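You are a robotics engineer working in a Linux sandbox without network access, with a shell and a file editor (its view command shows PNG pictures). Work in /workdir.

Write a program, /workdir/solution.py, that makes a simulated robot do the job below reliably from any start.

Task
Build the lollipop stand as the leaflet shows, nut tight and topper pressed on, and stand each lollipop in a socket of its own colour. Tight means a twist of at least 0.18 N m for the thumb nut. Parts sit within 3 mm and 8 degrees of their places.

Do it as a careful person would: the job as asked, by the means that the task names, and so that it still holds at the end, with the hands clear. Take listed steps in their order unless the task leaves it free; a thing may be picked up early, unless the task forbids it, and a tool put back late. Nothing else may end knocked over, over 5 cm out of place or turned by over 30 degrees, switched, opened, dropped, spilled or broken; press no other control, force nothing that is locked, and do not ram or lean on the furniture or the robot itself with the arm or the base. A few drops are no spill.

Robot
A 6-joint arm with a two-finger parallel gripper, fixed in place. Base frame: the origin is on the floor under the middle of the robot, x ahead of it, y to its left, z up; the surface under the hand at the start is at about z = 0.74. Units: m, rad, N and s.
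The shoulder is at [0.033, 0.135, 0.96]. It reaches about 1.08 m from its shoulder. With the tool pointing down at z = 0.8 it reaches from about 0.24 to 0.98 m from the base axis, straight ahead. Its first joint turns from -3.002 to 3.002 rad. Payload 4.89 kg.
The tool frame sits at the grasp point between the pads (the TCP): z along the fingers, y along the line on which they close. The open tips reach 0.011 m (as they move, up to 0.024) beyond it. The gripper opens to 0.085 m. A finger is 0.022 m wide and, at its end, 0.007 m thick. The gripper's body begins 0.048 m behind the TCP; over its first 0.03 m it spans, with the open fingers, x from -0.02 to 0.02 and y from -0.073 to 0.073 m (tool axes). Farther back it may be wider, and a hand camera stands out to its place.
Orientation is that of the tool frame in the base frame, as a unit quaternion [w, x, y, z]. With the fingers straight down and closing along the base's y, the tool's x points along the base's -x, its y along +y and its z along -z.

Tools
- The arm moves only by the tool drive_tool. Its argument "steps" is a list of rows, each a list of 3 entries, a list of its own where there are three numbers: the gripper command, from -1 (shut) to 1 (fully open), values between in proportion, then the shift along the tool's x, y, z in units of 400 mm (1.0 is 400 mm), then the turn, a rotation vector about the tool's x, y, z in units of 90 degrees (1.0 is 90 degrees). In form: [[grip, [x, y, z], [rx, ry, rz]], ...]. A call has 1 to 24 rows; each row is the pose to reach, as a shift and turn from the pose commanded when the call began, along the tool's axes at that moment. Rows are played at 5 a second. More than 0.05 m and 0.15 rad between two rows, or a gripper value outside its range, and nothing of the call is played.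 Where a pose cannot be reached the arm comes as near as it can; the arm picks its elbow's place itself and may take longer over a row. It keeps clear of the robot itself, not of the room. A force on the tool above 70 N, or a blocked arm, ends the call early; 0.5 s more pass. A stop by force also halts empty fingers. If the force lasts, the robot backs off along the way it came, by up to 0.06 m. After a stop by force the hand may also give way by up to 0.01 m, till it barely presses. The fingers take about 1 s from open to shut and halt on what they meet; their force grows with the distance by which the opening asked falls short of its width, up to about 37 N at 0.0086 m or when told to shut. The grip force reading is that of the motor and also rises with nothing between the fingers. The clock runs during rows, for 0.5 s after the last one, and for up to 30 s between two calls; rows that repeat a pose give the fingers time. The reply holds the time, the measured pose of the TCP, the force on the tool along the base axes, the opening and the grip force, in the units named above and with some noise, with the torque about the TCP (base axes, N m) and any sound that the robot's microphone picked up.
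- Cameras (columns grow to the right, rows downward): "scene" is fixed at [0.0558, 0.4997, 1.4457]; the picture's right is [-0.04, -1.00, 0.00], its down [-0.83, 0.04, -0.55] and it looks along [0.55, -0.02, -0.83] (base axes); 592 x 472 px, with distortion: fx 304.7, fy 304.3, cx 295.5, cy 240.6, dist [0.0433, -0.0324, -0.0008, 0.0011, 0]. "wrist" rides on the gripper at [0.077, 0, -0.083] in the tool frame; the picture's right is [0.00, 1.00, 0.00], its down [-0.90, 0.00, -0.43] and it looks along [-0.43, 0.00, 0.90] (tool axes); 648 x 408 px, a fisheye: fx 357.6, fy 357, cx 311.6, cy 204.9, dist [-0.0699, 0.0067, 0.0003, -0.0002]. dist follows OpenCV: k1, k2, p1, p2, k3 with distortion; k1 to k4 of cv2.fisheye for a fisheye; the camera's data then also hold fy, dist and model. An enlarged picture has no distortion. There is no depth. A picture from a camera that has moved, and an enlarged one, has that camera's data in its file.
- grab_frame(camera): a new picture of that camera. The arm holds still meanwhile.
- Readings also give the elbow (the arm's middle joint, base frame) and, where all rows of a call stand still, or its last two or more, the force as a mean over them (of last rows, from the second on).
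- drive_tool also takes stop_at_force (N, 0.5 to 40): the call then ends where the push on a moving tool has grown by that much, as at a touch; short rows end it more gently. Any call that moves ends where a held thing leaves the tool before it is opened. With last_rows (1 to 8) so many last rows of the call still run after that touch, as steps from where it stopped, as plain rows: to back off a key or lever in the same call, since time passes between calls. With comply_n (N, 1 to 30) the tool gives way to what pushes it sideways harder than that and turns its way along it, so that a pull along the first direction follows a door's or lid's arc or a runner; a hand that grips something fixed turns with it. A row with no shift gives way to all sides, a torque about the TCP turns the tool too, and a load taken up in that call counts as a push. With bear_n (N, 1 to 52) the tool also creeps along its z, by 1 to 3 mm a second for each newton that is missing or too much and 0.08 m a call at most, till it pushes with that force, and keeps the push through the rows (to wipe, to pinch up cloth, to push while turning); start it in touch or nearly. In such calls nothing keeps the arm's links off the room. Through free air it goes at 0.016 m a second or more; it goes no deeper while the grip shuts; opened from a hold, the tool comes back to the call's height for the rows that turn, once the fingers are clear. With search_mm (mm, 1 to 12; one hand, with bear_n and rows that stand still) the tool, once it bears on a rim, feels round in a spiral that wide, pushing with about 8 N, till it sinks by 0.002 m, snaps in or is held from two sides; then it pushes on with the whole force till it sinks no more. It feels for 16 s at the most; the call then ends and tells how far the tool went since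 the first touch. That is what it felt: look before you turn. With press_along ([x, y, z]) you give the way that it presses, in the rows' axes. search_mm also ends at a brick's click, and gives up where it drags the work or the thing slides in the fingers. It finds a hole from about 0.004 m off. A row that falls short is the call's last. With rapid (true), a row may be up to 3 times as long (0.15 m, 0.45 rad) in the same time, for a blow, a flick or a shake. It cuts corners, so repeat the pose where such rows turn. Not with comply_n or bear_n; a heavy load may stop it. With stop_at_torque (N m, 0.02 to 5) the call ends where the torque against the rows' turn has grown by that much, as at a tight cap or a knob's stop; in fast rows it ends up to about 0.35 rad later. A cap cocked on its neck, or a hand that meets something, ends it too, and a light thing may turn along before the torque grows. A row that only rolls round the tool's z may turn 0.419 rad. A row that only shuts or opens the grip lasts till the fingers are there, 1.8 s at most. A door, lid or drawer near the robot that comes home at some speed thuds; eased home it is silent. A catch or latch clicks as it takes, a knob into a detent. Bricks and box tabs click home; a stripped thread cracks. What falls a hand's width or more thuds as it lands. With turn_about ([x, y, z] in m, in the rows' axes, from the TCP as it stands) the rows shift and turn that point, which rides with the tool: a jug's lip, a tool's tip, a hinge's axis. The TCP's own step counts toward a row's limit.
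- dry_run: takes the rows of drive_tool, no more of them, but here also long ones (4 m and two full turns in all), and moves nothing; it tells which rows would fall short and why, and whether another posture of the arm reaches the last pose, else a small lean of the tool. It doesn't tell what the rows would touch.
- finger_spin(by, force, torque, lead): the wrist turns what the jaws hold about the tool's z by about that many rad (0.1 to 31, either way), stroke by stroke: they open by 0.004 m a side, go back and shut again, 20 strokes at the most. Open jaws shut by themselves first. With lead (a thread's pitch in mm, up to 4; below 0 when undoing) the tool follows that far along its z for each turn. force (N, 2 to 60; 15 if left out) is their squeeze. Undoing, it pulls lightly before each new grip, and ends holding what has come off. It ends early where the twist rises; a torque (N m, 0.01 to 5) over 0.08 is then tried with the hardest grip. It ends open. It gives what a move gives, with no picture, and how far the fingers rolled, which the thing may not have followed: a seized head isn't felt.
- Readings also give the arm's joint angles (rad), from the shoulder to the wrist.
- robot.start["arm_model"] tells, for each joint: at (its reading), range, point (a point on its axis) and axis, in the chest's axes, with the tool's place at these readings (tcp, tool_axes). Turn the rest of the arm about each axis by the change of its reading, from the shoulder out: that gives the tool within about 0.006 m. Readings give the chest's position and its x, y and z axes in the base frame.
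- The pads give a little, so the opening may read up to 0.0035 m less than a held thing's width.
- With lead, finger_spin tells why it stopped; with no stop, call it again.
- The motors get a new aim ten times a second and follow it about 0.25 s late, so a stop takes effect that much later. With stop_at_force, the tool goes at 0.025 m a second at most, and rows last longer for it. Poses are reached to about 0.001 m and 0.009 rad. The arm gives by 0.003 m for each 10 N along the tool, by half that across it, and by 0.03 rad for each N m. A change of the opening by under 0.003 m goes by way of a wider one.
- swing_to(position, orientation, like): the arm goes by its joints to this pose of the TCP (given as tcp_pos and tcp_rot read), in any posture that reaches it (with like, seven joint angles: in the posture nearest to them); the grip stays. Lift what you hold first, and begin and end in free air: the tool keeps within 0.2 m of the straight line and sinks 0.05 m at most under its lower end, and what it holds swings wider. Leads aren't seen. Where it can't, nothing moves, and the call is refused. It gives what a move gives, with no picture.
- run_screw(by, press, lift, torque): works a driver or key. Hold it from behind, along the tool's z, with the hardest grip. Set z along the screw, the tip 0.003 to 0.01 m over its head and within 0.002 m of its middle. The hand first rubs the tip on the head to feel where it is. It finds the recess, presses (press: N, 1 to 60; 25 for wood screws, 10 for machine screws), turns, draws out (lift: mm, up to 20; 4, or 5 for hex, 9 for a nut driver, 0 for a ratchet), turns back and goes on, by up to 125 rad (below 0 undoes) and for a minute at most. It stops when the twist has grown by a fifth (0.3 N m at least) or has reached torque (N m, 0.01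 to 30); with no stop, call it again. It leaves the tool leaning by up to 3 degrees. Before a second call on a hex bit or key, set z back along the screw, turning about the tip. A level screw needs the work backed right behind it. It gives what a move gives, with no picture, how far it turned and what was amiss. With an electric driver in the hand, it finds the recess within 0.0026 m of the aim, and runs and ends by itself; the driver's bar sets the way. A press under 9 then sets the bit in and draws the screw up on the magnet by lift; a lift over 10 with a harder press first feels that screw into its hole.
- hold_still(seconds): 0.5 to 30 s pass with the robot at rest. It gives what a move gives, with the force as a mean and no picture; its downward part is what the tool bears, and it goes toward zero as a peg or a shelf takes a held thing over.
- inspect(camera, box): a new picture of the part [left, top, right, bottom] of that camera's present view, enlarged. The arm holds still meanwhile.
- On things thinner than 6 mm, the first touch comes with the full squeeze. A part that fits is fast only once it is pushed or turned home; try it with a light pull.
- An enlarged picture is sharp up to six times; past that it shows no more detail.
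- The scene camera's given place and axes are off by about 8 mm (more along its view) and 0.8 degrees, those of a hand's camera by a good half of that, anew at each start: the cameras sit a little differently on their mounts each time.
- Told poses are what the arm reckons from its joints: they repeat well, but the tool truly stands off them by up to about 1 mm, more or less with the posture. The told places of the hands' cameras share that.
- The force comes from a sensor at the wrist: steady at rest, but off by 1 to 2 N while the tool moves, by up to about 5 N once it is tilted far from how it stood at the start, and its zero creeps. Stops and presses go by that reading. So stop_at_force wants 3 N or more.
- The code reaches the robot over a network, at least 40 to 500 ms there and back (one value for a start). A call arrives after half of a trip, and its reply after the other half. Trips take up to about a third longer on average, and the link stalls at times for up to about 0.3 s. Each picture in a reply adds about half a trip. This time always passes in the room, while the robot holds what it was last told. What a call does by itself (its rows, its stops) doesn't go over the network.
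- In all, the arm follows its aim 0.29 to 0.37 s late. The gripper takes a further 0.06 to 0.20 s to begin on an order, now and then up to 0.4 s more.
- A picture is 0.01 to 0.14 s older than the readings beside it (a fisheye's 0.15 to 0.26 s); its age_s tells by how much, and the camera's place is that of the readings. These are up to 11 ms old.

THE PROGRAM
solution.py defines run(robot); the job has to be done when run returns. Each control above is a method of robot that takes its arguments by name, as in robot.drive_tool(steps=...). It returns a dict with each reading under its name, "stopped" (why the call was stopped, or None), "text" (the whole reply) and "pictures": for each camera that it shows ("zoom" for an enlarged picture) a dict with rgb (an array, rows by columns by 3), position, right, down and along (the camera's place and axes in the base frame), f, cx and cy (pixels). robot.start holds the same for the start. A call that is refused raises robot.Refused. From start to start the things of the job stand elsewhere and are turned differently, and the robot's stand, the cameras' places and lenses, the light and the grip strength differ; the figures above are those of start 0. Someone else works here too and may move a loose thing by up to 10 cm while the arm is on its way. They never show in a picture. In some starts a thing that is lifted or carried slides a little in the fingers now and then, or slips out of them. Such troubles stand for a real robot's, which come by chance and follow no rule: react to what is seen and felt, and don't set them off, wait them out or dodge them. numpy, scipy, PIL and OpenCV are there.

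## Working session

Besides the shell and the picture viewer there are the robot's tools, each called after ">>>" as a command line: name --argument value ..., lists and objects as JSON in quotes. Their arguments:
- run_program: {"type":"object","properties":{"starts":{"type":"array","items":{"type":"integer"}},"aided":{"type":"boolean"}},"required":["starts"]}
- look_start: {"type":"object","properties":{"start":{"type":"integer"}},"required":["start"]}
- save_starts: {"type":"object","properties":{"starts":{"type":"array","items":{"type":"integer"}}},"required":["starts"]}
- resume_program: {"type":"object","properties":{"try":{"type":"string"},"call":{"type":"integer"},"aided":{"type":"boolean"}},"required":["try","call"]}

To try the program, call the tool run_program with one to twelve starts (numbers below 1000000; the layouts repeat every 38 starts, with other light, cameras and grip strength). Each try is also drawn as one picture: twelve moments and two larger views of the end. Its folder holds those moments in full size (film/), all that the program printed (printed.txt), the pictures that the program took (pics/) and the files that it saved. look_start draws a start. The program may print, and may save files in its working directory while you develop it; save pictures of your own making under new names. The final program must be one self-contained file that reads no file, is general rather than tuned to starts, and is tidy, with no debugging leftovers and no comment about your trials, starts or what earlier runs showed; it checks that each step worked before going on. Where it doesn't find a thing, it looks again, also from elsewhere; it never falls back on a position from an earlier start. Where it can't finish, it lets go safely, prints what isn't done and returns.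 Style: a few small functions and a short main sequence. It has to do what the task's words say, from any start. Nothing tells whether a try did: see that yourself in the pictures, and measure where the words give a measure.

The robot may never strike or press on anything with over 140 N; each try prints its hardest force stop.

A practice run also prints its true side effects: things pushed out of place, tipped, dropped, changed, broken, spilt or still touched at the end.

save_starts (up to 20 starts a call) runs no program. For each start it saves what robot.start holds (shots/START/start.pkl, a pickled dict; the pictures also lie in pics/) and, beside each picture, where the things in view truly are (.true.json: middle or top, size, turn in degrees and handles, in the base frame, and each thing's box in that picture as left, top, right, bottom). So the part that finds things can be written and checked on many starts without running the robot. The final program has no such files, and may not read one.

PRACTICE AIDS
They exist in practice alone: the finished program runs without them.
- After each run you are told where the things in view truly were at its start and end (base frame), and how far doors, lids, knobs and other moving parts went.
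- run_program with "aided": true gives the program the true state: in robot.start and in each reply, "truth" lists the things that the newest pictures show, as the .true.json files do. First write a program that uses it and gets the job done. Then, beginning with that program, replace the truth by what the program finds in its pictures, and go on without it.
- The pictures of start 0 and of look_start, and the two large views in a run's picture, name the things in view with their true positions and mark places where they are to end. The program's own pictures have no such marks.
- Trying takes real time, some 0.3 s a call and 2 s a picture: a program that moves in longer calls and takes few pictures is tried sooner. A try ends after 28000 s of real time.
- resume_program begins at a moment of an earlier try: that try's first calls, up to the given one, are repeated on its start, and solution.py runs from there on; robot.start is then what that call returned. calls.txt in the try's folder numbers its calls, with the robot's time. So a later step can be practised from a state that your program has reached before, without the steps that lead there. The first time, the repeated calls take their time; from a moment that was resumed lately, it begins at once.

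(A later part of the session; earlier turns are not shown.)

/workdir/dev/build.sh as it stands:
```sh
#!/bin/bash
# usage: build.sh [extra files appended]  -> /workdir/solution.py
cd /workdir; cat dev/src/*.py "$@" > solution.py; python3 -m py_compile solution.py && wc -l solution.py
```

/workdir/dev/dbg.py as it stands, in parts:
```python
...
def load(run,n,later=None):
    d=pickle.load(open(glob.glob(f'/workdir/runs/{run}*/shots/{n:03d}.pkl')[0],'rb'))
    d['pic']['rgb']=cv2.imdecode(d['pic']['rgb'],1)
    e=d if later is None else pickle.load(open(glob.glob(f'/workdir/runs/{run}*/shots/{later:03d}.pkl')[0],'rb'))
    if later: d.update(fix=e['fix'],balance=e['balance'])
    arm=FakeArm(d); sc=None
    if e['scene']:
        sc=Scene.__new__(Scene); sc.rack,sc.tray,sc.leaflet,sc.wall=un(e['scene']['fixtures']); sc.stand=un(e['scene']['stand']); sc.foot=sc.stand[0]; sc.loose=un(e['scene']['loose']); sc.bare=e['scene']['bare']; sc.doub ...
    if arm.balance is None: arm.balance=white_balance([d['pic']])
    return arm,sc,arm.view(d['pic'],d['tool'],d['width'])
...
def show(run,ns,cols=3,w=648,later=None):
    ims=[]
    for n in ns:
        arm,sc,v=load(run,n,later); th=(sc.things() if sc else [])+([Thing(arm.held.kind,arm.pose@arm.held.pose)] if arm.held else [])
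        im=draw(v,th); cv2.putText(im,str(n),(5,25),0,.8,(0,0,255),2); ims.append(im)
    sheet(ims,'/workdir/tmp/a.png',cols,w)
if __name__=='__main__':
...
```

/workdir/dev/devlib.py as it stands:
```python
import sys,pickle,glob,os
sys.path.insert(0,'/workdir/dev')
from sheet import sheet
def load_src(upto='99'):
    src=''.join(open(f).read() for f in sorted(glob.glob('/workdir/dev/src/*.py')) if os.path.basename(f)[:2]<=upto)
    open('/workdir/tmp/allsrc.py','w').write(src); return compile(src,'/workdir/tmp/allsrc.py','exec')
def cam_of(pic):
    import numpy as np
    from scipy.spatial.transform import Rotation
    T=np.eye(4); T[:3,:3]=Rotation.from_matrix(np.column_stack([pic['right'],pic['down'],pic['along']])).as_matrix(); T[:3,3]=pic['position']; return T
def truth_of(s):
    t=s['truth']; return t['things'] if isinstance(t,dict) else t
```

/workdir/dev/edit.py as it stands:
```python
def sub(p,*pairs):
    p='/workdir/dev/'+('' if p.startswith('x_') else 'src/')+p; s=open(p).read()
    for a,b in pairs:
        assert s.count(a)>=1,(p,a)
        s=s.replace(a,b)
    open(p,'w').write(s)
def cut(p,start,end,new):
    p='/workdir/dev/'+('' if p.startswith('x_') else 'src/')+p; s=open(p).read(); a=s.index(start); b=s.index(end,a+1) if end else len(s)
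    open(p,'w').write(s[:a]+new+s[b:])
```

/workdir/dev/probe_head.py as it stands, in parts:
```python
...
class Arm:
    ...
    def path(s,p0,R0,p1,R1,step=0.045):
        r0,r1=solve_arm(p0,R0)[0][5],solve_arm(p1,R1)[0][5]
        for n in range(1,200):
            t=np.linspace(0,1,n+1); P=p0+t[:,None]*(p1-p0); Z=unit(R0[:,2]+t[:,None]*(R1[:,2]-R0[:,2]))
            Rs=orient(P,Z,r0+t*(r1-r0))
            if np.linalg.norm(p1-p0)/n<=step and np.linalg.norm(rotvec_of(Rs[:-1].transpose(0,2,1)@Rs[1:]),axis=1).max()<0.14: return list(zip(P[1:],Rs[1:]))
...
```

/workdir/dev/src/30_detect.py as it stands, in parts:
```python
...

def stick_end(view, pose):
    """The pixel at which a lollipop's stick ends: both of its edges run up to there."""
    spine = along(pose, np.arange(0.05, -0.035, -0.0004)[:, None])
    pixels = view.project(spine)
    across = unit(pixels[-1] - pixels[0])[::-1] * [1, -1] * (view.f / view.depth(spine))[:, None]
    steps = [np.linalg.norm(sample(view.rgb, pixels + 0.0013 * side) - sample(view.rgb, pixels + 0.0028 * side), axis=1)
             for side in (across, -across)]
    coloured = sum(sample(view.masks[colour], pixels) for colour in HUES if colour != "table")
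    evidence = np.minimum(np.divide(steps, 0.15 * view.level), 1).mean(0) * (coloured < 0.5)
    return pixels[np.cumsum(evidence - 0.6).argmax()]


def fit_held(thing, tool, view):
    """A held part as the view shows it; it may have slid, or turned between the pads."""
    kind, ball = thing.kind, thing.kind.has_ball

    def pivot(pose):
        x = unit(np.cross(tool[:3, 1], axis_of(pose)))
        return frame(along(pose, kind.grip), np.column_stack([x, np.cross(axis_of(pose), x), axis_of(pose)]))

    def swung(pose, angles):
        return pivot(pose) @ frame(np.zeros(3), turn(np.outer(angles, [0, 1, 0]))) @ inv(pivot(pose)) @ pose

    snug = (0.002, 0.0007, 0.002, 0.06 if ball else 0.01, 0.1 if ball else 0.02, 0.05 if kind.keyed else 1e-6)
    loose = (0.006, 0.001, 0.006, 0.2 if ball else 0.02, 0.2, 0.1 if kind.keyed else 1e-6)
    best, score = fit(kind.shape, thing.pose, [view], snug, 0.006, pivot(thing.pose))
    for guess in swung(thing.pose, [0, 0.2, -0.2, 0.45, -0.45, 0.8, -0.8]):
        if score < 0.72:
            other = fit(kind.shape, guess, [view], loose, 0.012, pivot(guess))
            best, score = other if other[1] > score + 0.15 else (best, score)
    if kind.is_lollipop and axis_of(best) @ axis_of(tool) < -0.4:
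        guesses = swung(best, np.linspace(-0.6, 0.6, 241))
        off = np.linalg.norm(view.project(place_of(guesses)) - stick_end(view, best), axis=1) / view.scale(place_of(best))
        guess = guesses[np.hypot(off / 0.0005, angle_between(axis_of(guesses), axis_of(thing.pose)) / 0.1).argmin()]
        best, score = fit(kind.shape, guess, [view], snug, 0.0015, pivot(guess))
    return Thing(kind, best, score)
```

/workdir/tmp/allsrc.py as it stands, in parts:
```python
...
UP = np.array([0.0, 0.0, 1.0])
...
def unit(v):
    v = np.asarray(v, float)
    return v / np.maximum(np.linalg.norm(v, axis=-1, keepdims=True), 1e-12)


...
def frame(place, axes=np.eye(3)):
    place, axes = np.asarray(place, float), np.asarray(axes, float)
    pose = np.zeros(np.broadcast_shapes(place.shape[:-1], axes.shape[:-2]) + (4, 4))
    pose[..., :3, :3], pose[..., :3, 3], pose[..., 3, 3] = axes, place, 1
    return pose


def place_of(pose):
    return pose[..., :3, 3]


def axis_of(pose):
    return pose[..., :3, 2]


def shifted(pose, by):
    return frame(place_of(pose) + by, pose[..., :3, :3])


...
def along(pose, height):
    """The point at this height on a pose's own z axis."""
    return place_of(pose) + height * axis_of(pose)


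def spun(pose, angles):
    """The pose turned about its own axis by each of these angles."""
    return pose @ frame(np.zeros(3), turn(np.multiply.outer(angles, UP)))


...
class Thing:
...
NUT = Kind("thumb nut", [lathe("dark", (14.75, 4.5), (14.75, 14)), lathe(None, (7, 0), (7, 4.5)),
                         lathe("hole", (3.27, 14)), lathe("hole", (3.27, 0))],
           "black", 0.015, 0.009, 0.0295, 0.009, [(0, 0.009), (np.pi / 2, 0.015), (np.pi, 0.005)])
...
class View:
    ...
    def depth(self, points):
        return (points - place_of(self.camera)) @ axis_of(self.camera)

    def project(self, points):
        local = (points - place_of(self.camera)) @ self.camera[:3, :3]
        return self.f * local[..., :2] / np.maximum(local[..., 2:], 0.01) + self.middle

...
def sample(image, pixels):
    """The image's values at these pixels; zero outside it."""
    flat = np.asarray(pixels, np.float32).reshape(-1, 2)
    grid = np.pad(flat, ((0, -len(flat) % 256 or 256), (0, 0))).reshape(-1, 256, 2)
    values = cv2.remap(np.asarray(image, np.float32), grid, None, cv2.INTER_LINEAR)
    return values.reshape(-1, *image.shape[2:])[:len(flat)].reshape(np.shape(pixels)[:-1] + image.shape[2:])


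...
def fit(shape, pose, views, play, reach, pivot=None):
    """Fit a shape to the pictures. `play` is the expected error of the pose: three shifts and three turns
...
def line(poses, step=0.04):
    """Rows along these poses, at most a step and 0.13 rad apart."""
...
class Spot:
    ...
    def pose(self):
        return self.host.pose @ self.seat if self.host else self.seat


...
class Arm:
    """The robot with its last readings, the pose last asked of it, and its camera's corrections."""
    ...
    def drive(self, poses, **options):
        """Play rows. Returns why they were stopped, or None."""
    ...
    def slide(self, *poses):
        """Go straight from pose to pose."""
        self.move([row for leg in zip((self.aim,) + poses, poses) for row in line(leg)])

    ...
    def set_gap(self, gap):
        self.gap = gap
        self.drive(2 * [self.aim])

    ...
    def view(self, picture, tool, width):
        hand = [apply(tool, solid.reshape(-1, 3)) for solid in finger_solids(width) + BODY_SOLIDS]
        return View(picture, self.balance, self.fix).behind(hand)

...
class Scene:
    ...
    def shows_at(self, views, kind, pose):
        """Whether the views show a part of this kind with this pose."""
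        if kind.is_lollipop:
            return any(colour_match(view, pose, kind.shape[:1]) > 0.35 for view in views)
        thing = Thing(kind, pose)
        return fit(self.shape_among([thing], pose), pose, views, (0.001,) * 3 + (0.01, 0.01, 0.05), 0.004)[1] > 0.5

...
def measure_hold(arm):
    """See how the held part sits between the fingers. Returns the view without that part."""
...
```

```bash
cd /workdir/dev
cat > x_probe.py <<'EOF'

def run(robot):
    print(robot.start["tcp_pos"], robot.start["joint angles"][-1])
EOF
cd ..; dev/build.sh dev/x_probe.py
```

```text
1610 solution.py
```

>>> resume_program --try "015_start1" --call 138

```text
start 1: the program ran to its end; ended at 529 s after 0 calls; force stops 0; side effects: none; picture: runs/020_start1/film.png
truly, at the start (base frame, m): stand foot middle [0.453, 0.401, 0.837], turned 125.0 degrees; large tier middle [0.301, 0.565, 0.755], turned 17.0 degrees; small tier middle [0.618, 0.821, 0.755], turned 8.0 degrees; short sleeve middle [0.137, 0.658, 0.751], turned 99.0 degrees; long sleeve middle [0.227, 0.875, 0.77], turned 177.0 degrees; collar middle [0.166, 0.856, 0.744], turned 34.0 degrees; lollipop middle [0.806, 0.402, 0.748], turned -123.0 degrees; lollipop middle [0.495, 0.625, 0.748], turned 100.0 degrees; lollipop middle [0.728, 0.378, 0.756], turned -174.0 degrees; lollipop middle [0.752, 0.509, 0.748], turned 11.0 degrees; lollipop middle [0.863, 0.372, 0.748], turned -166.0 degrees; lollipop middle [0.609, 0.23, 0.748], turned 2.0 degrees; lollipop middle [0.536, 0.292, 0.748], turned -94.0 degrees; lollipop middle [0.59, 0.543, 0.748], turned 134.0 degrees; lollipop middle [0.612, 0.467, 0.748], turned -10.0 degrees; lollipop middle [0.737, 0.213, 0.754], turned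 124.0 degrees
truly, at the end (base frame, m): stand foot middle [0.452, 0.401, 0.837], turned 104.0 degrees; large tier middle [0.452, 0.401, 0.795], turned -81.0 degrees; small tier middle [0.452, 0.401, 0.884], turned -81.0 degrees; collar middle [0.451, 0.401, 0.903], turned -28.0 degrees; lollipop middle [0.806, 0.402, 0.748], turned -123.0 degrees; lollipop middle [0.495, 0.625, 0.748], turned 100.0 degrees; lollipop middle [0.728, 0.378, 0.756], turned -174.0 degrees; lollipop middle [0.752, 0.509, 0.748], turned 11.0 degrees; lollipop middle [0.863, 0.372, 0.748], turned -166.0 degrees; lollipop middle [0.609, 0.23, 0.748], turned 2.0 degrees; lollipop middle [0.526, 0.171, 0.748], turned -164.0 degrees; lollipop middle [0.59, 0.543, 0.748], turned 134.0 degrees; lollipop middle [0.612, 0.467, 0.748], turned -10.0 degrees; lollipop middle [0.737, 0.213, 0.754], turned 124.0 degrees; thumb nut middle [0.452, 0.401, 0.914], turned 96.0 degrees; ball topper middle [0.455, 0.705, 0.778], turned 156.0 degrees
[0.4516, 0.401, 0.9311] -0.358
```

```bash
cd /workdir/dev; cat > x_probe.py <<'EOF'

def run(robot):
    arm = Arm(robot)
    log = open("log.txt", "w", buffering=1)
    def say(tag, look=True):
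        r = robot.hold_still(seconds=0.5)
        t = ""
        if look:
            truth = robot.grab_frame(camera="wrist")["truth"]
            things = truth["things"] if isinstance(truth, dict) else truth
            t = [(x["name"][:7], x["yaw"]) for x in things if x["name"] in ("thumb nut", "stand foot", "collar", "large tier")]
            if tag == "open":
                print([x for x in things if x["name"] == "thumb nut"], file=log)
        print(tag, "Tz", r["wrist_torque"][2], "Fz", r["contact_force"][2], "j", r["joint angles"][-1], r["width"], t, file=log)
    say("open")
    arm.set_gap(0)
    say("shut")
    for k in range(20):
        arm.drive(2 * [spun(arm.aim, np.float64(0.06))])
        say(f"turn {k}", k % 2)
    for k in range(8):
        arm.drive(2 * [spun(arm.aim, np.float64(-0.03))])
        say(f"back {k}", k % 2)
    arm.set_gap(0.045)
    arm.slide(shifted(arm.aim, 0.06 * UP))
EOF
cd ..; dev/build.sh dev/x_probe.py
```

```text
1632 solution.py
```

>>> resume_program --try "015_start1" --call 138 --aided true

```text
start 1: the program ran to its end; ended at 631 s after 77 calls; force stops 0; side effects: none; picture: runs/021_start1/film.png
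truly, at the start (base frame, m): stand foot middle [0.453, 0.401, 0.837], turned 125.0 degrees; large tier middle [0.301, 0.565, 0.755], turned 17.0 degrees; small tier middle [0.618, 0.821, 0.755], turned 8.0 degrees; short sleeve middle [0.137, 0.658, 0.751], turned 99.0 degrees; long sleeve middle [0.227, 0.875, 0.77], turned 177.0 degrees; collar middle [0.166, 0.856, 0.744], turned 34.0 degrees; lollipop middle [0.806, 0.402, 0.748], turned -123.0 degrees; lollipop middle [0.495, 0.625, 0.748], turned 100.0 degrees; lollipop middle [0.728, 0.378, 0.756], turned -174.0 degrees; lollipop middle [0.752, 0.509, 0.748], turned 11.0 degrees; lollipop middle [0.863, 0.372, 0.748], turned -166.0 degrees; lollipop middle [0.609, 0.23, 0.748], turned 2.0 degrees; lollipop middle [0.536, 0.292, 0.748], turned -94.0 degrees; lollipop middle [0.59, 0.543, 0.748], turned 134.0 degrees; lollipop middle [0.612, 0.467, 0.748], turned -10.0 degrees; lollipop middle [0.737, 0.213, 0.754], turned 124.0 degrees
truly, at the end (base frame, m): stand foot middle [0.452, 0.401, 0.837], turned 84.0 degrees; large tier middle [0.452, 0.401, 0.795], turned -98.0 degrees; small tier middle [0.452, 0.401, 0.884], turned -96.0 degrees; collar middle [0.451, 0.401, 0.903], turned -44.0 degrees; lollipop middle [0.806, 0.402, 0.748], turned -123.0 degrees; lollipop middle [0.495, 0.625, 0.748], turned 100.0 degrees; lollipop middle [0.728, 0.378, 0.756], turned -174.0 degrees; lollipop middle [0.752, 0.509, 0.748], turned 11.0 degrees; lollipop middle [0.863, 0.372, 0.748], turned -166.0 degrees; lollipop middle [0.609, 0.23, 0.748], turned 2.0 degrees; lollipop middle [0.526, 0.171, 0.748], turned -164.0 degrees; lollipop middle [0.59, 0.543, 0.748], turned 134.0 degrees; lollipop middle [0.612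, 0.467, 0.748], turned -10.0 degrees; lollipop middle [0.737, 0.213, 0.754], turned 124.0 degrees; thumb nut middle [0.452, 0.401, 0.914], turned 73.0 degrees; ball topper middle [0.455, 0.705, 0.778], turned 156.0 degrees
```

```bash
cd /workdir; cat runs/021_start1/log.txt | tr -d "'"
```

```text
[{name: thumb nut, centre: [0.452, 0.401, 0.914], size: [0.03, 0.03, 0.014], yaw: 96.0, tilt: 0, foot_top_z: [0.907, 0.921]}]
open Tz 0.01 Fz -0.5 j -0.358 0.0448 [(stand f, 104.0), (large t, -81.0), (collar, -28.0), (thumb n, 96.0)]
shut Tz 0.06 Fz 0.3 j -0.36 0.0288 [(stand f, 104.0), (large t, -80.0), (collar, -28.0), (thumb n, 96.0)]
turn 0 Tz 0.13 Fz 0.0 j -0.305 0.0288 
turn 1 Tz 0.14 Fz 0.1 j -0.244 0.0288 [(stand f, 104.0), (large t, -81.0), (collar, -29.0), (thumb n, 91.0)]
turn 2 Tz 0.14 Fz 0.2 j -0.187 0.0288 
turn 3 Tz 0.36 Fz 0.0 j -0.131 0.0288 [(stand f, 104.0), (large t, -81.0), (collar, -30.0), (thumb n, 85.0)]
turn 4 Tz 0.34 Fz 0.0 j -0.066 0.0291 
turn 5 Tz 0.33 Fz 0.2 j -0.009 0.0291 [(stand f, 99.0), (large t, -85.0), (collar, -34.0), (thumb n, 80.0)]
turn 6 Tz 0.3 Fz 0.0 j 0.051 0.0291 
turn 7 Tz 0.24 Fz 0.8 j 0.113 0.0291 [(stand f, 94.0), (large t, -91.0), (collar, -40.0), (thumb n, 75.0)]
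turn 8 Tz 0.3 Fz 0.3 j 0.171 0.0296 
turn 9 Tz 0.31 Fz -0.7 j 0.23 0.0296 [(stand f, 91.0), (large t, -94.0), (collar, -43.0), (thumb n, 71.0)]
turn 10 Tz 0.27 Fz -0.1 j 0.291 0.0296 
turn 11 Tz 0.25 Fz 0.7 j 0.353 0.03 [(stand f, 91.0), (large t, -94.0), (collar, -43.0), (thumb n, 71.0)]
turn 12 Tz 0.18 Fz -0.3 j 0.412 0.03 
turn 13 Tz 0.14 Fz 0.5 j 0.475 0.0296 [(stand f, 90.0), (large t, -94.0), (collar, -43.0), (thumb n, 71.0)]
turn 14 Tz 0.0 Fz 0.1 j 0.538 0.0291 
turn 15 Tz 0.22 Fz -0.4 j 0.597 0.0291 [(stand f, 90.0), (large t, -94.0), (collar, -43.0), (thumb n, 71.0)]
turn 16 Tz 0.12 Fz -1.4 j 0.653 0.0288 
turn 17 Tz 0.12 Fz -3.5 j 0.714 0.0288 [(stand f, 85.0), (large t, -100.0), (collar, -49.0), (thumb n, 66.0)]
turn 18 Tz 0.07 Fz -3.6 j 0.777 0.0288 
turn 19 Tz 0.17 Fz -4.0 j 0.834 0.0288 [(stand f, 79.0), (large t, -106.0), (collar, -55.0), (thumb n, 59.0)]
back 0 Tz -0.03 Fz -3.5 j 0.815 0.0288 
back 1 Tz -0.02 Fz -3.4 j 0.78 0.0288 [(stand f, 80.0), (large t, -104.0), (collar, -53.0), (thumb n, 62.0)]
back 2 Tz -0.03 Fz -0.6 j 0.754 0.0288 
back 3 Tz -0.03 Fz -0.5 j 0.723 0.0288 [(stand f, 82.0), (large t, -102.0), (collar, -50.0), (thumb n, 66.0)]
back 4 Tz -0.04 Fz -0.8 j 0.695 0.0288 
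back 5 Tz -0.02 Fz -0.6 j 0.66 0.0288 [(stand f, 84.0), (large t, -99.0), (collar, -47.0), (thumb n, 69.0)]
back 6 Tz -0.02 Fz -0.4 j 0.634 0.0288 
back 7 Tz -0.03 Fz -0.6 j 0.599 0.0288 [(stand f, 84.0), (large t, -98.0), (collar, -44.0), (thumb n, 73.0)]
```

```bash
cd /workdir/dev; cat > x_probe.py <<'EOF'

def run(robot):
    arm = Arm(robot)
    log = open("log.txt", "w", buffering=1)
    def say(tag, look=True):
        r = robot.hold_still(seconds=0.5)
        t = ""
        if look:
            things = robot.grab_frame(camera="wrist")["truth"]
            things = things["things"] if isinstance(things, dict) else things
            y = {x["name"]: x["yaw"] for x in things}
            t = [y.get(n) for n in ("stand foot", "large tier", "collar", "thumb nut")]
        print(tag, "T", r["wrist_torque"][2], "Fz", r["contact_force"][2], "j", r["joint angles"][-1], r["width"], t, r["text"].partition("heard")[2][:30], file=log)
        return r["wrist_torque"][2]
    arm.set_gap(0)
    arm.drive(2 * [shifted(arm.aim, -0.002 * UP)])
    say("shut")
    for k in range(12):
        arm.drive(2 * [spun(arm.aim, np.float64(-0.03 if k < 4 else -0.14))])
        say(f"back {k}", k % 2)
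    for k in range(26):
        arm.drive(2 * [spun(arm.aim, np.float64(0.14 if k < 6 else 0.05))])
        if say(f"turn {k}", k % 2) > 0.3:
            break
    arm.set_gap(0.045)
    say("open")
    robot.hold_still(seconds=10)
    say("later")
    arm.set_gap(0)
    for k in range(4):
        arm.drive(2 * [spun(arm.aim, np.float64(0.02))])
        say(f"again {k}", k % 2)
    arm.set_gap(0.045)
    arm.slide(shifted(arm.aim, 0.06 * UP))
EOF
cd ..; dev/build.sh dev/x_probe.py
```

```text
1641 solution.py
```

>>> resume_program --try "015_start1" --call 138 --aided true

```text
start 1: the program ran to its end; ended at 673 s after 103 calls; force stops 0; side effects: none; picture: runs/022_start1/film.png
truly, at the start (base frame, m): stand foot middle [0.453, 0.401, 0.837], turned 125.0 degrees; large tier middle [0.301, 0.565, 0.755], turned 17.0 degrees; small tier middle [0.618, 0.821, 0.755], turned 8.0 degrees; short sleeve middle [0.137, 0.658, 0.751], turned 99.0 degrees; long sleeve middle [0.227, 0.875, 0.77], turned 177.0 degrees; collar middle [0.166, 0.856, 0.744], turned 34.0 degrees; lollipop middle [0.806, 0.402, 0.748], turned -123.0 degrees; lollipop middle [0.495, 0.625, 0.748], turned 100.0 degrees; lollipop middle [0.728, 0.378, 0.756], turned -174.0 degrees; lollipop middle [0.752, 0.509, 0.748], turned 11.0 degrees; lollipop middle [0.863, 0.372, 0.748], turned -166.0 degrees; lollipop middle [0.609, 0.23, 0.748], turned 2.0 degrees; lollipop middle [0.536, 0.292, 0.748], turned -94.0 degrees; lollipop middle [0.59, 0.543, 0.748], turned 134.0 degrees; lollipop middle [0.612, 0.467, 0.748], turned -10.0 degrees; lollipop middle [0.737, 0.213, 0.754], turned 124.0 degrees
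truly, at the end (base frame, m): stand foot middle [0.452, 0.401, 0.837], turned 103.0 degrees; large tier middle [0.452, 0.401, 0.795], turned -82.0 degrees; small tier middle [0.452, 0.401, 0.884], turned -82.0 degrees; collar middle [0.452, 0.401, 0.903], turned -32.0 degrees; lollipop middle [0.806, 0.402, 0.748], turned -123.0 degrees; lollipop middle [0.495, 0.625, 0.748], turned 100.0 degrees; lollipop middle [0.728, 0.378, 0.756], turned -174.0 degrees; lollipop middle [0.752, 0.509, 0.748], turned 11.0 degrees; lollipop middle [0.863, 0.372, 0.748], turned -166.0 degrees; lollipop middle [0.609, 0.23, 0.748], turned 2.0 degrees; lollipop middle [0.526, 0.171, 0.748], turned -164.0 degrees; lollipop middle [0.59, 0.543, 0.748], turned 134.0 degrees; lollipop middle [0.612, 0.467, 0.748], turned -10.0 degrees; lollipop middle [0.737, 0.213, 0.754], turned 124.0 degrees; thumb nut middle [0.452, 0.401, 0.914], turned 83.0 degrees; ball topper middle [0.455, 0.705, 0.778], turned 156.0 degrees
```

```bash
cd /workdir; cat runs/022_start1/log.txt | tr -d "'"
```

```text
shut T 0.04 Fz 5.5 j -0.36 0.0288 [104.0, -80.0, -28.0, 96.0] 
back 0 T -0.02 Fz 4.8 j -0.389 0.0288  
back 1 T -0.04 Fz 4.8 j -0.421 0.0288 [104.0, -79.0, -26.0, 100.0] 
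back 2 T -0.03 Fz 4.7 j -0.447 0.0288  
back 3 T -0.04 Fz 4.8 j -0.478 0.0288 [104.0, -78.0, -24.0, 103.0] 
back 4 T 0.0 Fz 4.7 j -0.618 0.0288  
back 5 T -0.01 Fz 4.7 j -0.756 0.0288 [104.0, -77.0, -21.0, 119.0] 
back 6 T -0.04 Fz 5.0 j -0.899 0.0291  
back 7 T -0.04 Fz 5.3 j -1.037 0.0291 [104.0, -76.0, -19.0, 135.0] 
back 8 T -0.03 Fz 4.7 j -1.18 0.0291  
back 9 T -0.03 Fz 4.6 j -1.319 0.0291 [104.0, -75.0, -17.0, 151.0] 
back 10 T -0.03 Fz 4.7 j -1.461 0.0288  
back 11 T -0.02 Fz 4.6 j -1.599 0.0288 [104.0, -74.0, -16.0, 167.0] 
turn 0 T 0.07 Fz 5.4 j -1.461 0.0288  
turn 1 T 0.08 Fz 4.8 j -1.326 0.0288 [104.0, -75.0, -17.0, 152.0] 
turn 2 T 0.06 Fz 5.0 j -1.185 0.0288  
turn 3 T 0.08 Fz 4.3 j -1.049 0.0288 [104.0, -76.0, -19.0, 136.0] 
turn 4 T 0.08 Fz 4.0 j -0.902 0.0288  
turn 5 T 0.08 Fz 4.6 j -0.766 0.0288 [104.0, -77.0, -21.0, 120.0] 
turn 6 T 0.08 Fz 3.5 j -0.709 0.0288  
turn 7 T 0.08 Fz 4.2 j -0.665 0.0288 [104.0, -78.0, -23.0, 114.0] 
turn 8 T 0.08 Fz 4.2 j -0.614 0.0288  
turn 9 T 0.08 Fz 5.4 j -0.56 0.0288 [104.0, -79.0, -25.0, 108.0] 
turn 10 T 0.08 Fz 4.5 j -0.515 0.0288  
turn 11 T 0.09 Fz 4.5 j -0.461 0.0288 [104.0, -80.0, -27.0, 103.0] 
turn 12 T 0.11 Fz 4.2 j -0.412 0.0288  
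turn 13 T 0.13 Fz 4.6 j -0.367 0.0288 [104.0, -81.0, -29.0, 98.0] 
turn 14 T 0.15 Fz 4.7 j -0.314 0.0288  
turn 15 T 0.15 Fz 4.3 j -0.264 0.0288 [104.0, -81.0, -30.0, 92.0] 
turn 16 T 0.15 Fz 4.6 j -0.213 0.0288  
turn 17 T 0.17 Fz 4.3 j -0.166 0.0288 [104.0, -81.0, -31.0, 87.0] 
turn 18 T 0.3 Fz 4.6 j -0.119 0.0288  
turn 19 T 0.4 Fz 4.2 j -0.07 0.0291 [103.0, -81.0, -31.0, 84.0] 
open T 0.0 Fz 0.2 j -0.068 0.0452 [103.0, -81.0, -31.0, 84.0] 
later T 0.0 Fz 0.0 j -0.068 0.0452 [103.0, -81.0, -31.0, 84.0] 
again 0 T 0.44 Fz 3.7 j -0.052 0.0291  
again 1 T 0.39 Fz 3.8 j -0.03 0.0291 [103.0, -82.0, -32.0, 83.0] 
again 2 T 0.34 Fz 4.2 j -0.012 0.0296  
again 3 T 0.36 Fz 2.1 j 0.009 0.0296 [103.0, -82.0, -32.0, 83.0] 
```

```bash
cd /workdir/dev
cat edit.py; cat t_tipall.py; cp -r src ../tmp/src_v2
python3 - <<'EOF'
from edit import *
cut('30_detect.py','def stick_end(','def fit_held(','''def stick_end(view, pose, expected):
    """The pixel at which a lollipop's stick ends: its grey and both of its edges run up to there.
    Where it hardly stands out from what is behind it, the end nearest to the expected one wins."""
    spine = along(pose, np.arange(0.05, -0.035, -0.0004)[:, None])
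    pixels, scale = view.project(spine), view.f / view.depth(spine)
    across = unit(pixels[-1] - pixels[0])[::-1] * [1, -1] * scale[:, None]
    rgb = cv2.blur(sample(view.rgb, pixels + np.multiply.outer([-0.0027, -0.0013, 0, 0.0013, 0.0027], across)), (3, 1))

    def contrast(a, b):
        return np.minimum(np.linalg.norm(a - b, axis=1) / (0.12 * view.level), 1)

    tint = rgb[2] / (rgb[2].sum(1, keepdims=True) + 6)
    foreign = np.linalg.norm(tint - np.median(tint[:40], 0), axis=1) > 0.05
    edged = (contrast(rgb[0], rgb[1]) + contrast(rgb[3], rgb[4])) / 2
    ended = contrast(np.roll(rgb[2], 2, 0), np.roll(rgb[2], -2, 0))
    strayed = np.minimum(np.linalg.norm(pixels - view.project(expected), axis=1) / scale / 0.004, 1)
    return pixels[(np.cumsum(np.where(foreign, -2, edged - 0.4)) + 5 * ended - 4 * strayed).argmax()]


''')
sub('30_detect.py',('''        off = np.linalg.norm(view.project(place_of(guesses)) - stick_end(view, best), axis=1) / view.scale(place_of(best))
''','''        end = stick_end(view, best, place_of(thing.pose))
        off = np.linalg.norm(view.project(place_of(guesses)) - end, axis=1) / view.scale(place_of(best))
'''))
EOF
cat > t_tipall.py <<'EOF'
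from dbg import *
import os
res=[]
for run in sys.argv[1:]:
  for d in sorted(glob.glob(f'/workdir/runs/{run}*')):
    r=os.path.basename(d); last=None
    for f in sorted(glob.glob(d+'/shots/*.pkl')):
        n=int(f[-7:-4]); h=pickle.load(open(f,'rb'))['held']
        if not h or 'lollipop' not in h[0][0]: last=None; continue
        arm,sc,v=load(r+'/',n) if 0 else load(r,n)
        if last is not None: arm.held=last
        b=arm.held.pose; arm.look=lambda box:v
        try: measure_hold(arm)
        except Trouble as t: print(r,n,t)
        m=1000*(arm.held.pose[:3,3]-b[:3,3]); res.append((last is not None,np.linalg.norm(m[:3])))
        if np.linalg.norm(m)>2.0: print(f'{r}:{n}','again' if last is not None else 'first',m,round(arm.held.score,2),'lean',np.degrees(np.arctan2(-b[0,2],-b[2,2])).round())
        last=arm.held
res=np.array(res); print(len(res),[np.percentile(res[res[:,0]==k,1],[50,80,95]).round(2).tolist() for k in (0,1)])
EOF
sed -i "s#runs/{run}\*/shots#runs/{run}/shots#g" dbg.py; python3 t_tipall.py 015
```

```text
def sub(p,*pairs):
    p='/workdir/dev/'+('' if p.startswith('x_') else 'src/')+p; s=open(p).read()
    for a,b in pairs:
        assert s.count(a)>=1,(p,a)
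        s=s.replace(a,b)
    open(p,'w').write(s)
def cut(p,start,end,new):
    p='/workdir/dev/'+('' if p.startswith('x_') else 'src/')+p; s=open(p).read(); a=s.index(start); b=s.index(end,a+1) if end else len(s)
    open(p,'w').write(s[:a]+new+s[b:])
from dbg import *
import re
def lean(h):
    a=-axis_of(h); return np.degrees([np.arctan2(a[0],a[2]),np.arcsin(a[1])])
rng=np.random.default_rng(0)
for run in sys.argv[1:]:
  for f in sorted(glob.glob(f'/workdir/runs/{run}/shots/*.pkl')):
    n=int(f[-7:-4]); d=pickle.load(open(f,'rb'))
    if not d['held'] or 'lolli' not in d['held'][0][0]: continue
    arm,sc,v=load(run,n); h0=arm.held; k=h0.kind
    if lean(h0.pose)[0]>62: continue
    out=[]
    for a,sh in ((0,0),(.2,0),(-.2,0),(0,.004),(.1,-.004)):
        c=along(h0.pose,k.grip); p=frame(c+[sh,0,sh],turn([0,a,0]))@frame(-c)@h0.pose
        s=fit_held(Thing(k,arm.pose@p),arm.pose,v); out.append((lean(inv(arm.pose)@s.pose)[0],s.score))
    print(run[-6:],n,k.name[:3],f'{lean(h0.pose)[0]:.1f} ->',*[f'{a:.1f}({s:.2f})' for a,s in out])
015_start0:94 again [ 3.1  1.2 -2.9] 0.85 lean 30.0
015_start0:95 again [ 7.5  0.2 -5.3] 0.78 lean 33.0
015_start0:109 first [-0.9  0.2 -2.7] 0.98 lean 100.0
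015_start0:118 again [ 11.1   0.8 -17.9] 0.82 lean 50.0
015_start0:126 again [ 9.6  0.5 -6.2] 0.72 lean 31.0
015_start0:129 first [ 0.2  0.2 -3.6] 0.78 lean 80.0
015_start0:134 again [  9.9   1.6 -10.8] 0.84 lean 41.0
015_start1:18 first [-1.   0.2 -2. ] 0.94 lean 80.0
015_start1:139 again [ 10.7  -0.5 -16.5] 0.83 lean 51.0
015_start1:150 first [-0.2 -0.8 -2.3] 0.9 lean 80.0
015_start1:155 again [ 3.6 -0.4 -6. ] 0.88 lean 52.0
015_start1:156 again [-2.   0.5  1.9] 0.91 lean 56.0
015_start2:52 again [ 6.5  0.7 -9.3] 0.87 lean 52.0
015_start35:73 again [ 1.6 -1.  -2.7] 0.89 lean 50.0
015_start35:74 again [-1.9  0.2  2.3] 0.87 lean 51.0
015_start35:77 first [ 1.  -0.1 -2.7] 0.78 lean 90.0
015_start35:82 again [ 2.4  0.2 -3.6] 0.74 lean 50.0
015_start35:98 again [ 2.5  0.  -2.2] 0.93 lean 30.0
015_start35:102 first [ 10.2  -0.6 -14.3] 0.9 lean 50.0
015_start35:106 again [ 6.9 -1.  -5.4] 0.79 lean 30.0
015_start35:107 again [ 2.7  0.2 -1.9] 0.76 lean 37.0
015_start35:116 first [ 1.5  0.6 -1.9] 0.78 lean 90.0
015_start35:117 again [-7.8 -5.2 -8.5] 0.83 lean 89.0
015_start35:121 again [ 2.5 -7.8 -6.2] 0.81 lean 50.0
015_start35:122 again [  6.4  -0.4 -11.1] 0.81 lean 54.0
015_start5:64 again [  9.8   1.7 -11. ] 0.8 lean 40.0
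015_start5:76 again [ 0.5 -1.2 -3.4] 0.83 lean 79.0
015_start5:80 again [ 7.8 -0.2 -6.3] 0.79 lean 31.0
015_start5:91 first [-0.1  0.   2.6] 0.82 lean 90.0
015_start5:96 again [ 3.8  0.7 -5.6] 0.89 lean 50.0
015_start5:99 first [ 0.1 -0.1 -2.3] 0.96 lean 80.0
015_start5:107 first [-0.9 -0.  -2. ] 0.86 lean 120.0
015_start5:112 again [ 10.1   0.7 -16.5] 0.78 lean 50.0
015_start5:113 again [-4.5 -0.2  7.8] 0.84 lean 63.0
015_start5:122 again [ 2.1 -2.1 -1. ] 0.89 lean 91.0
015_start5:126 again [ 4.4  0.6 -5.8] 0.82 lean 50.0
015_start5:127 again [ 1.2 -0.2 -2.4] 0.82 lean 55.0
015_start5:135 first [-0.3 -0.1 -2.2] 0.84 lean 80.0
015_start5:140 again [  9.2   0.5 -13.5] 0.8 lean 50.0
015_start5:141 again [-3.  -0.   5.5] 0.85 lean 62.0
140 [[1.06, 1.64, 2.75], [1.04, 8.25, 15.46]]
```

```bash
cd /workdir/dev; cat > t_tip2.py <<'EOF'
from dbg import *
ims=[]
for a in sys.argv[1:]:
    run,n=a.split(':'); arm,sc,view=load(run,int(n)); pose=arm.pose@arm.held.pose
    spine = along(pose, np.arange(0.05, -0.035, -0.0004)[:, None])
    pixels, scale = view.project(spine), view.f / view.depth(spine)
    across = unit(pixels[-1] - pixels[0])[::-1] * [1, -1] * scale[:, None]
    strip=sample(view.rgb, pixels + np.multiply.outer(np.arange(-0.008,0.008,0.0004), across))
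    im=np.full((200,len(spine)*3,3),255,'u1'); im[:120]=cv2.resize(np.clip(strip*140/view.level,0,255).astype('u1')[:,:,::-1],(len(spine)*3,120))
    rgb = cv2.blur(sample(view.rgb, pixels + np.multiply.outer([-0.0027, -0.0013, 0, 0.0013, 0.0027], across)), (3, 1))
    c=lambda a,b: np.minimum(np.linalg.norm(a - b, axis=1) / (0.12 * view.level), 1)
    for y,col in ((c(rgb[0],rgb[1]),(0,0,255)),(c(rgb[3],rgb[4]),(255,0,0))):
        cv2.polylines(im,[np.int32(np.c_[np.arange(len(y))*3,195-70*y])],False,col,1)
    cv2.line(im,(375,0),(375,20),(0,0,255),2); cv2.putText(im,a,(5,15),0,.5,(0,0,255),1); ims.append(im)
W=3; ims+=[ims[0]*0]*(-len(ims)%W)
cv2.imwrite('/workdir/tmp/a.png',np.vstack([np.hstack(ims[i:i+W]) for i in range(0,len(ims),W)]))
EOF
python3 t_tip2.py 015_start0:94 015_start0:118 015_start0:126 015_start0:134 015_start1:139 015_start1:155 015_start2:52 015_start35:102 015_start35:106 015_start5:64 015_start5:96 015_start5:112
```

```text
(no output)
```

View /workdir/tmp/a.png

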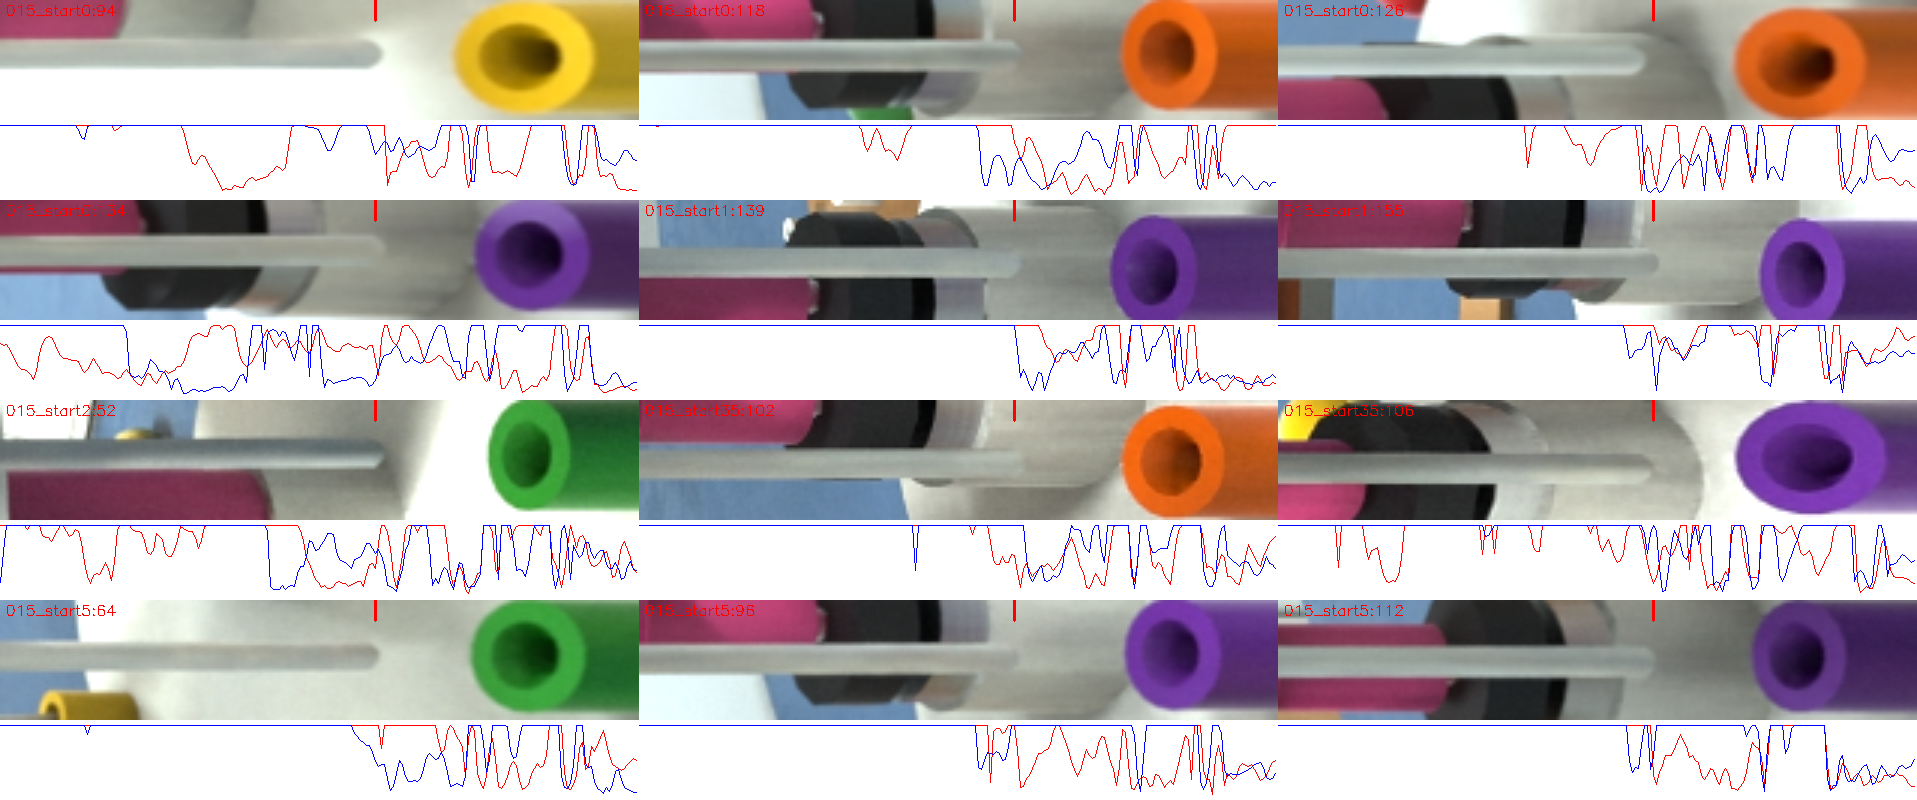

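```bash
cd /workdir/dev; python3 - <<'EOF'
from edit import *
cut('30_detect.py','def stick_end(','def fit_held(','''def stick_end(view, pose, expected):
    """The pixel at which a lollipop's stick ends: its grey and both of its edges run up to there.
    Where it hardly stands out from what is behind it, the end nearest to the expected one wins."""
    spine = along(pose, np.arange(0.05, -0.035, -0.0004)[:, None])
    pixels, scale = view.project(spine), view.f / view.depth(spine)
    across = unit(pixels[-1] - pixels[0])[::-1] * [1, -1] * scale[:, None]
    lines = pixels + np.multiply.outer([0, 0.0013, -0.0013, 0.0027, -0.0027, 0.0041, -0.0041], across)
    core, inner, outer, beyond = np.split(cv2.blur(sample(view.rgb, lines), (3, 1)), [1, 3, 5])

    def contrast(step):
        return np.minimum(np.linalg.norm(step, axis=-1) / (TH * view.level), 1)

    tint = core[0] / (core[0].sum(1, keepdims=True) + 6)
    foreign = np.linalg.norm(tint - np.median(tint[:40], 0), axis=1) > 0.05
    edged = np.minimum(contrast(outer - inner), contrast(2 * outer - inner - beyond)).mean(0)
    ended = contrast(np.roll(core[0], 2, 0) - np.roll(core[0], -2, 0))
    strayed = np.minimum(np.linalg.norm(pixels - view.project(expected), axis=1) / scale / 0.004, 1)
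    return pixels[(np.cumsum(np.where(foreign, -2, edged - BASE)) + WE * ended - WS * strayed).argmax()]


''')
EOF
cat > t_x.py <<'EOF'
from dbg import *
import os
data=[]
for d in sorted(glob.glob('/workdir/runs/015*')):
    r=os.path.basename(d); ref=None
    for f in sorted(glob.glob(d+'/shots/*.pkl'))[:200]:
        n=int(f[-7:-4]); h=pickle.load(open(f,'rb'))['held']
        if not h or 'lollipop' not in h[0][0]: ref=None; continue
        if ref is None: ref=n
        if h[0][1][2,2]>-0.4 or n>ref+1: continue
        arm,sc,v=load(r,n); t=Thing(arm.held.kind,arm.pose@arm.held.pose)
        x=unit(np.cross(arm.pose[:3,1],axis_of(t.pose))); piv=frame(along(t.pose,.081),np.column_stack([x,np.cross(axis_of(t.pose),x),axis_of(t.pose)]))
        best=fit(t.kind.shape,t.pose,[v],(0.002,0.0007,0.002,0.06,0.1,1e-6),0.006,piv)[0]
        v.masks=None; data.append((f'{r}:{n}',v,best,t.pose))
for TH,BASE,WE,WS in [(.12,.4,5,4),(.2,.4,5,4),(.2,.5,3,4),(.3,.4,3,4),(.3,.3,3,6),(.2,.4,2,8),(.25,.45,3,8),(.4,.3,3,6)]:
    out=[]
    for off in (0,0.006,-0.006):
        e=np.array([np.linalg.norm(stick_end(v,b,along(p,off))-v.project(place_of(p)))/v.scale(place_of(p))*1000 for _,v,b,p in data])
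        out.append((np.percentile(e,[50,90]).round(1).tolist(),int((e>2).sum())))
        if off==0: bad=[d[0][9:] for d,x in zip(data,e) if x>2]
    print(TH,BASE,WE,WS,len(data),out,bad)
EOF
python3 t_x.py
```

```text
Traceback (most recent call last):
  File "/workdir/dev/t_x.py", line 18, in <module>
    e=np.array([np.linalg.norm(stick_end(v,b,along(p,off))-v.project(place_of(p)))/v.scale(place_of(p))*1000 for _,v,b,p in data])
                               ~~~~~~~~~^^^^^^^^^^^^^^^^^^
  File "/workdir/tmp/allsrc.py", line 714, in stick_end
    edged = np.minimum(contrast(outer - inner), contrast(2 * outer - inner - beyond)).mean(0)
                       ~~~~~~~~^^^^^^^^^^^^^^^
  File "/workdir/tmp/allsrc.py", line 710, in contrast
    return np.minimum(np.linalg.norm(step, axis=-1) / (TH * view.level), 1)
                                                       ^^
NameError: name 'TH' is not defined
```

```bash
cd /workdir/dev; sed -i 's/^    out=\[\]$/    out=[]; stick_end.__globals__.update(TH=TH,BASE=BASE,WE=WE,WS=WS)/' t_x.py; python3 t_x.py
```

```text
0.12 0.4 5 4 88 [([0.9, 6.7], 10), ([1.0, 8.0], 19), ([1.3, 6.1], 26)] ['0:134', '1:155', '2:52', '35:82', '35:102', '35:106', '35:121', '5:64', '5:80', '5:96']
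0.2 0.4 5 4 88 [([0.8, 1.5], 4), ([1.0, 1.9], 9), ([1.0, 4.8], 18)] ['2:52', '35:102', '35:106', '35:121']
0.2 0.5 3 4 88 [([0.8, 1.3], 1), ([1.0, 4.3], 11), ([1.0, 2.9], 12)] ['35:121']
0.3 0.4 3 4 88 [([0.7, 1.3], 1), ([1.0, 4.1], 12), ([1.0, 4.1], 14)] ['35:121']
0.3 0.3 3 6 88 [([0.7, 1.3], 1), ([1.0, 4.1], 12), ([1.6, 5.2], 35)] ['35:121']
0.2 0.4 2 8 88 [([0.6, 1.2], 1), ([1.2, 5.1], 23), ([1.8, 5.2], 41)] ['35:121']
0.25 0.45 3 8 88 [([0.6, 1.1], 1), ([1.2, 5.1], 25), ([1.6, 5.2], 32)] ['35:121']
0.4 0.3 3 6 88 [([0.6, 1.2], 1), ([1.1, 5.0], 22), ([1.6, 5.2], 34)] ['35:121']
```

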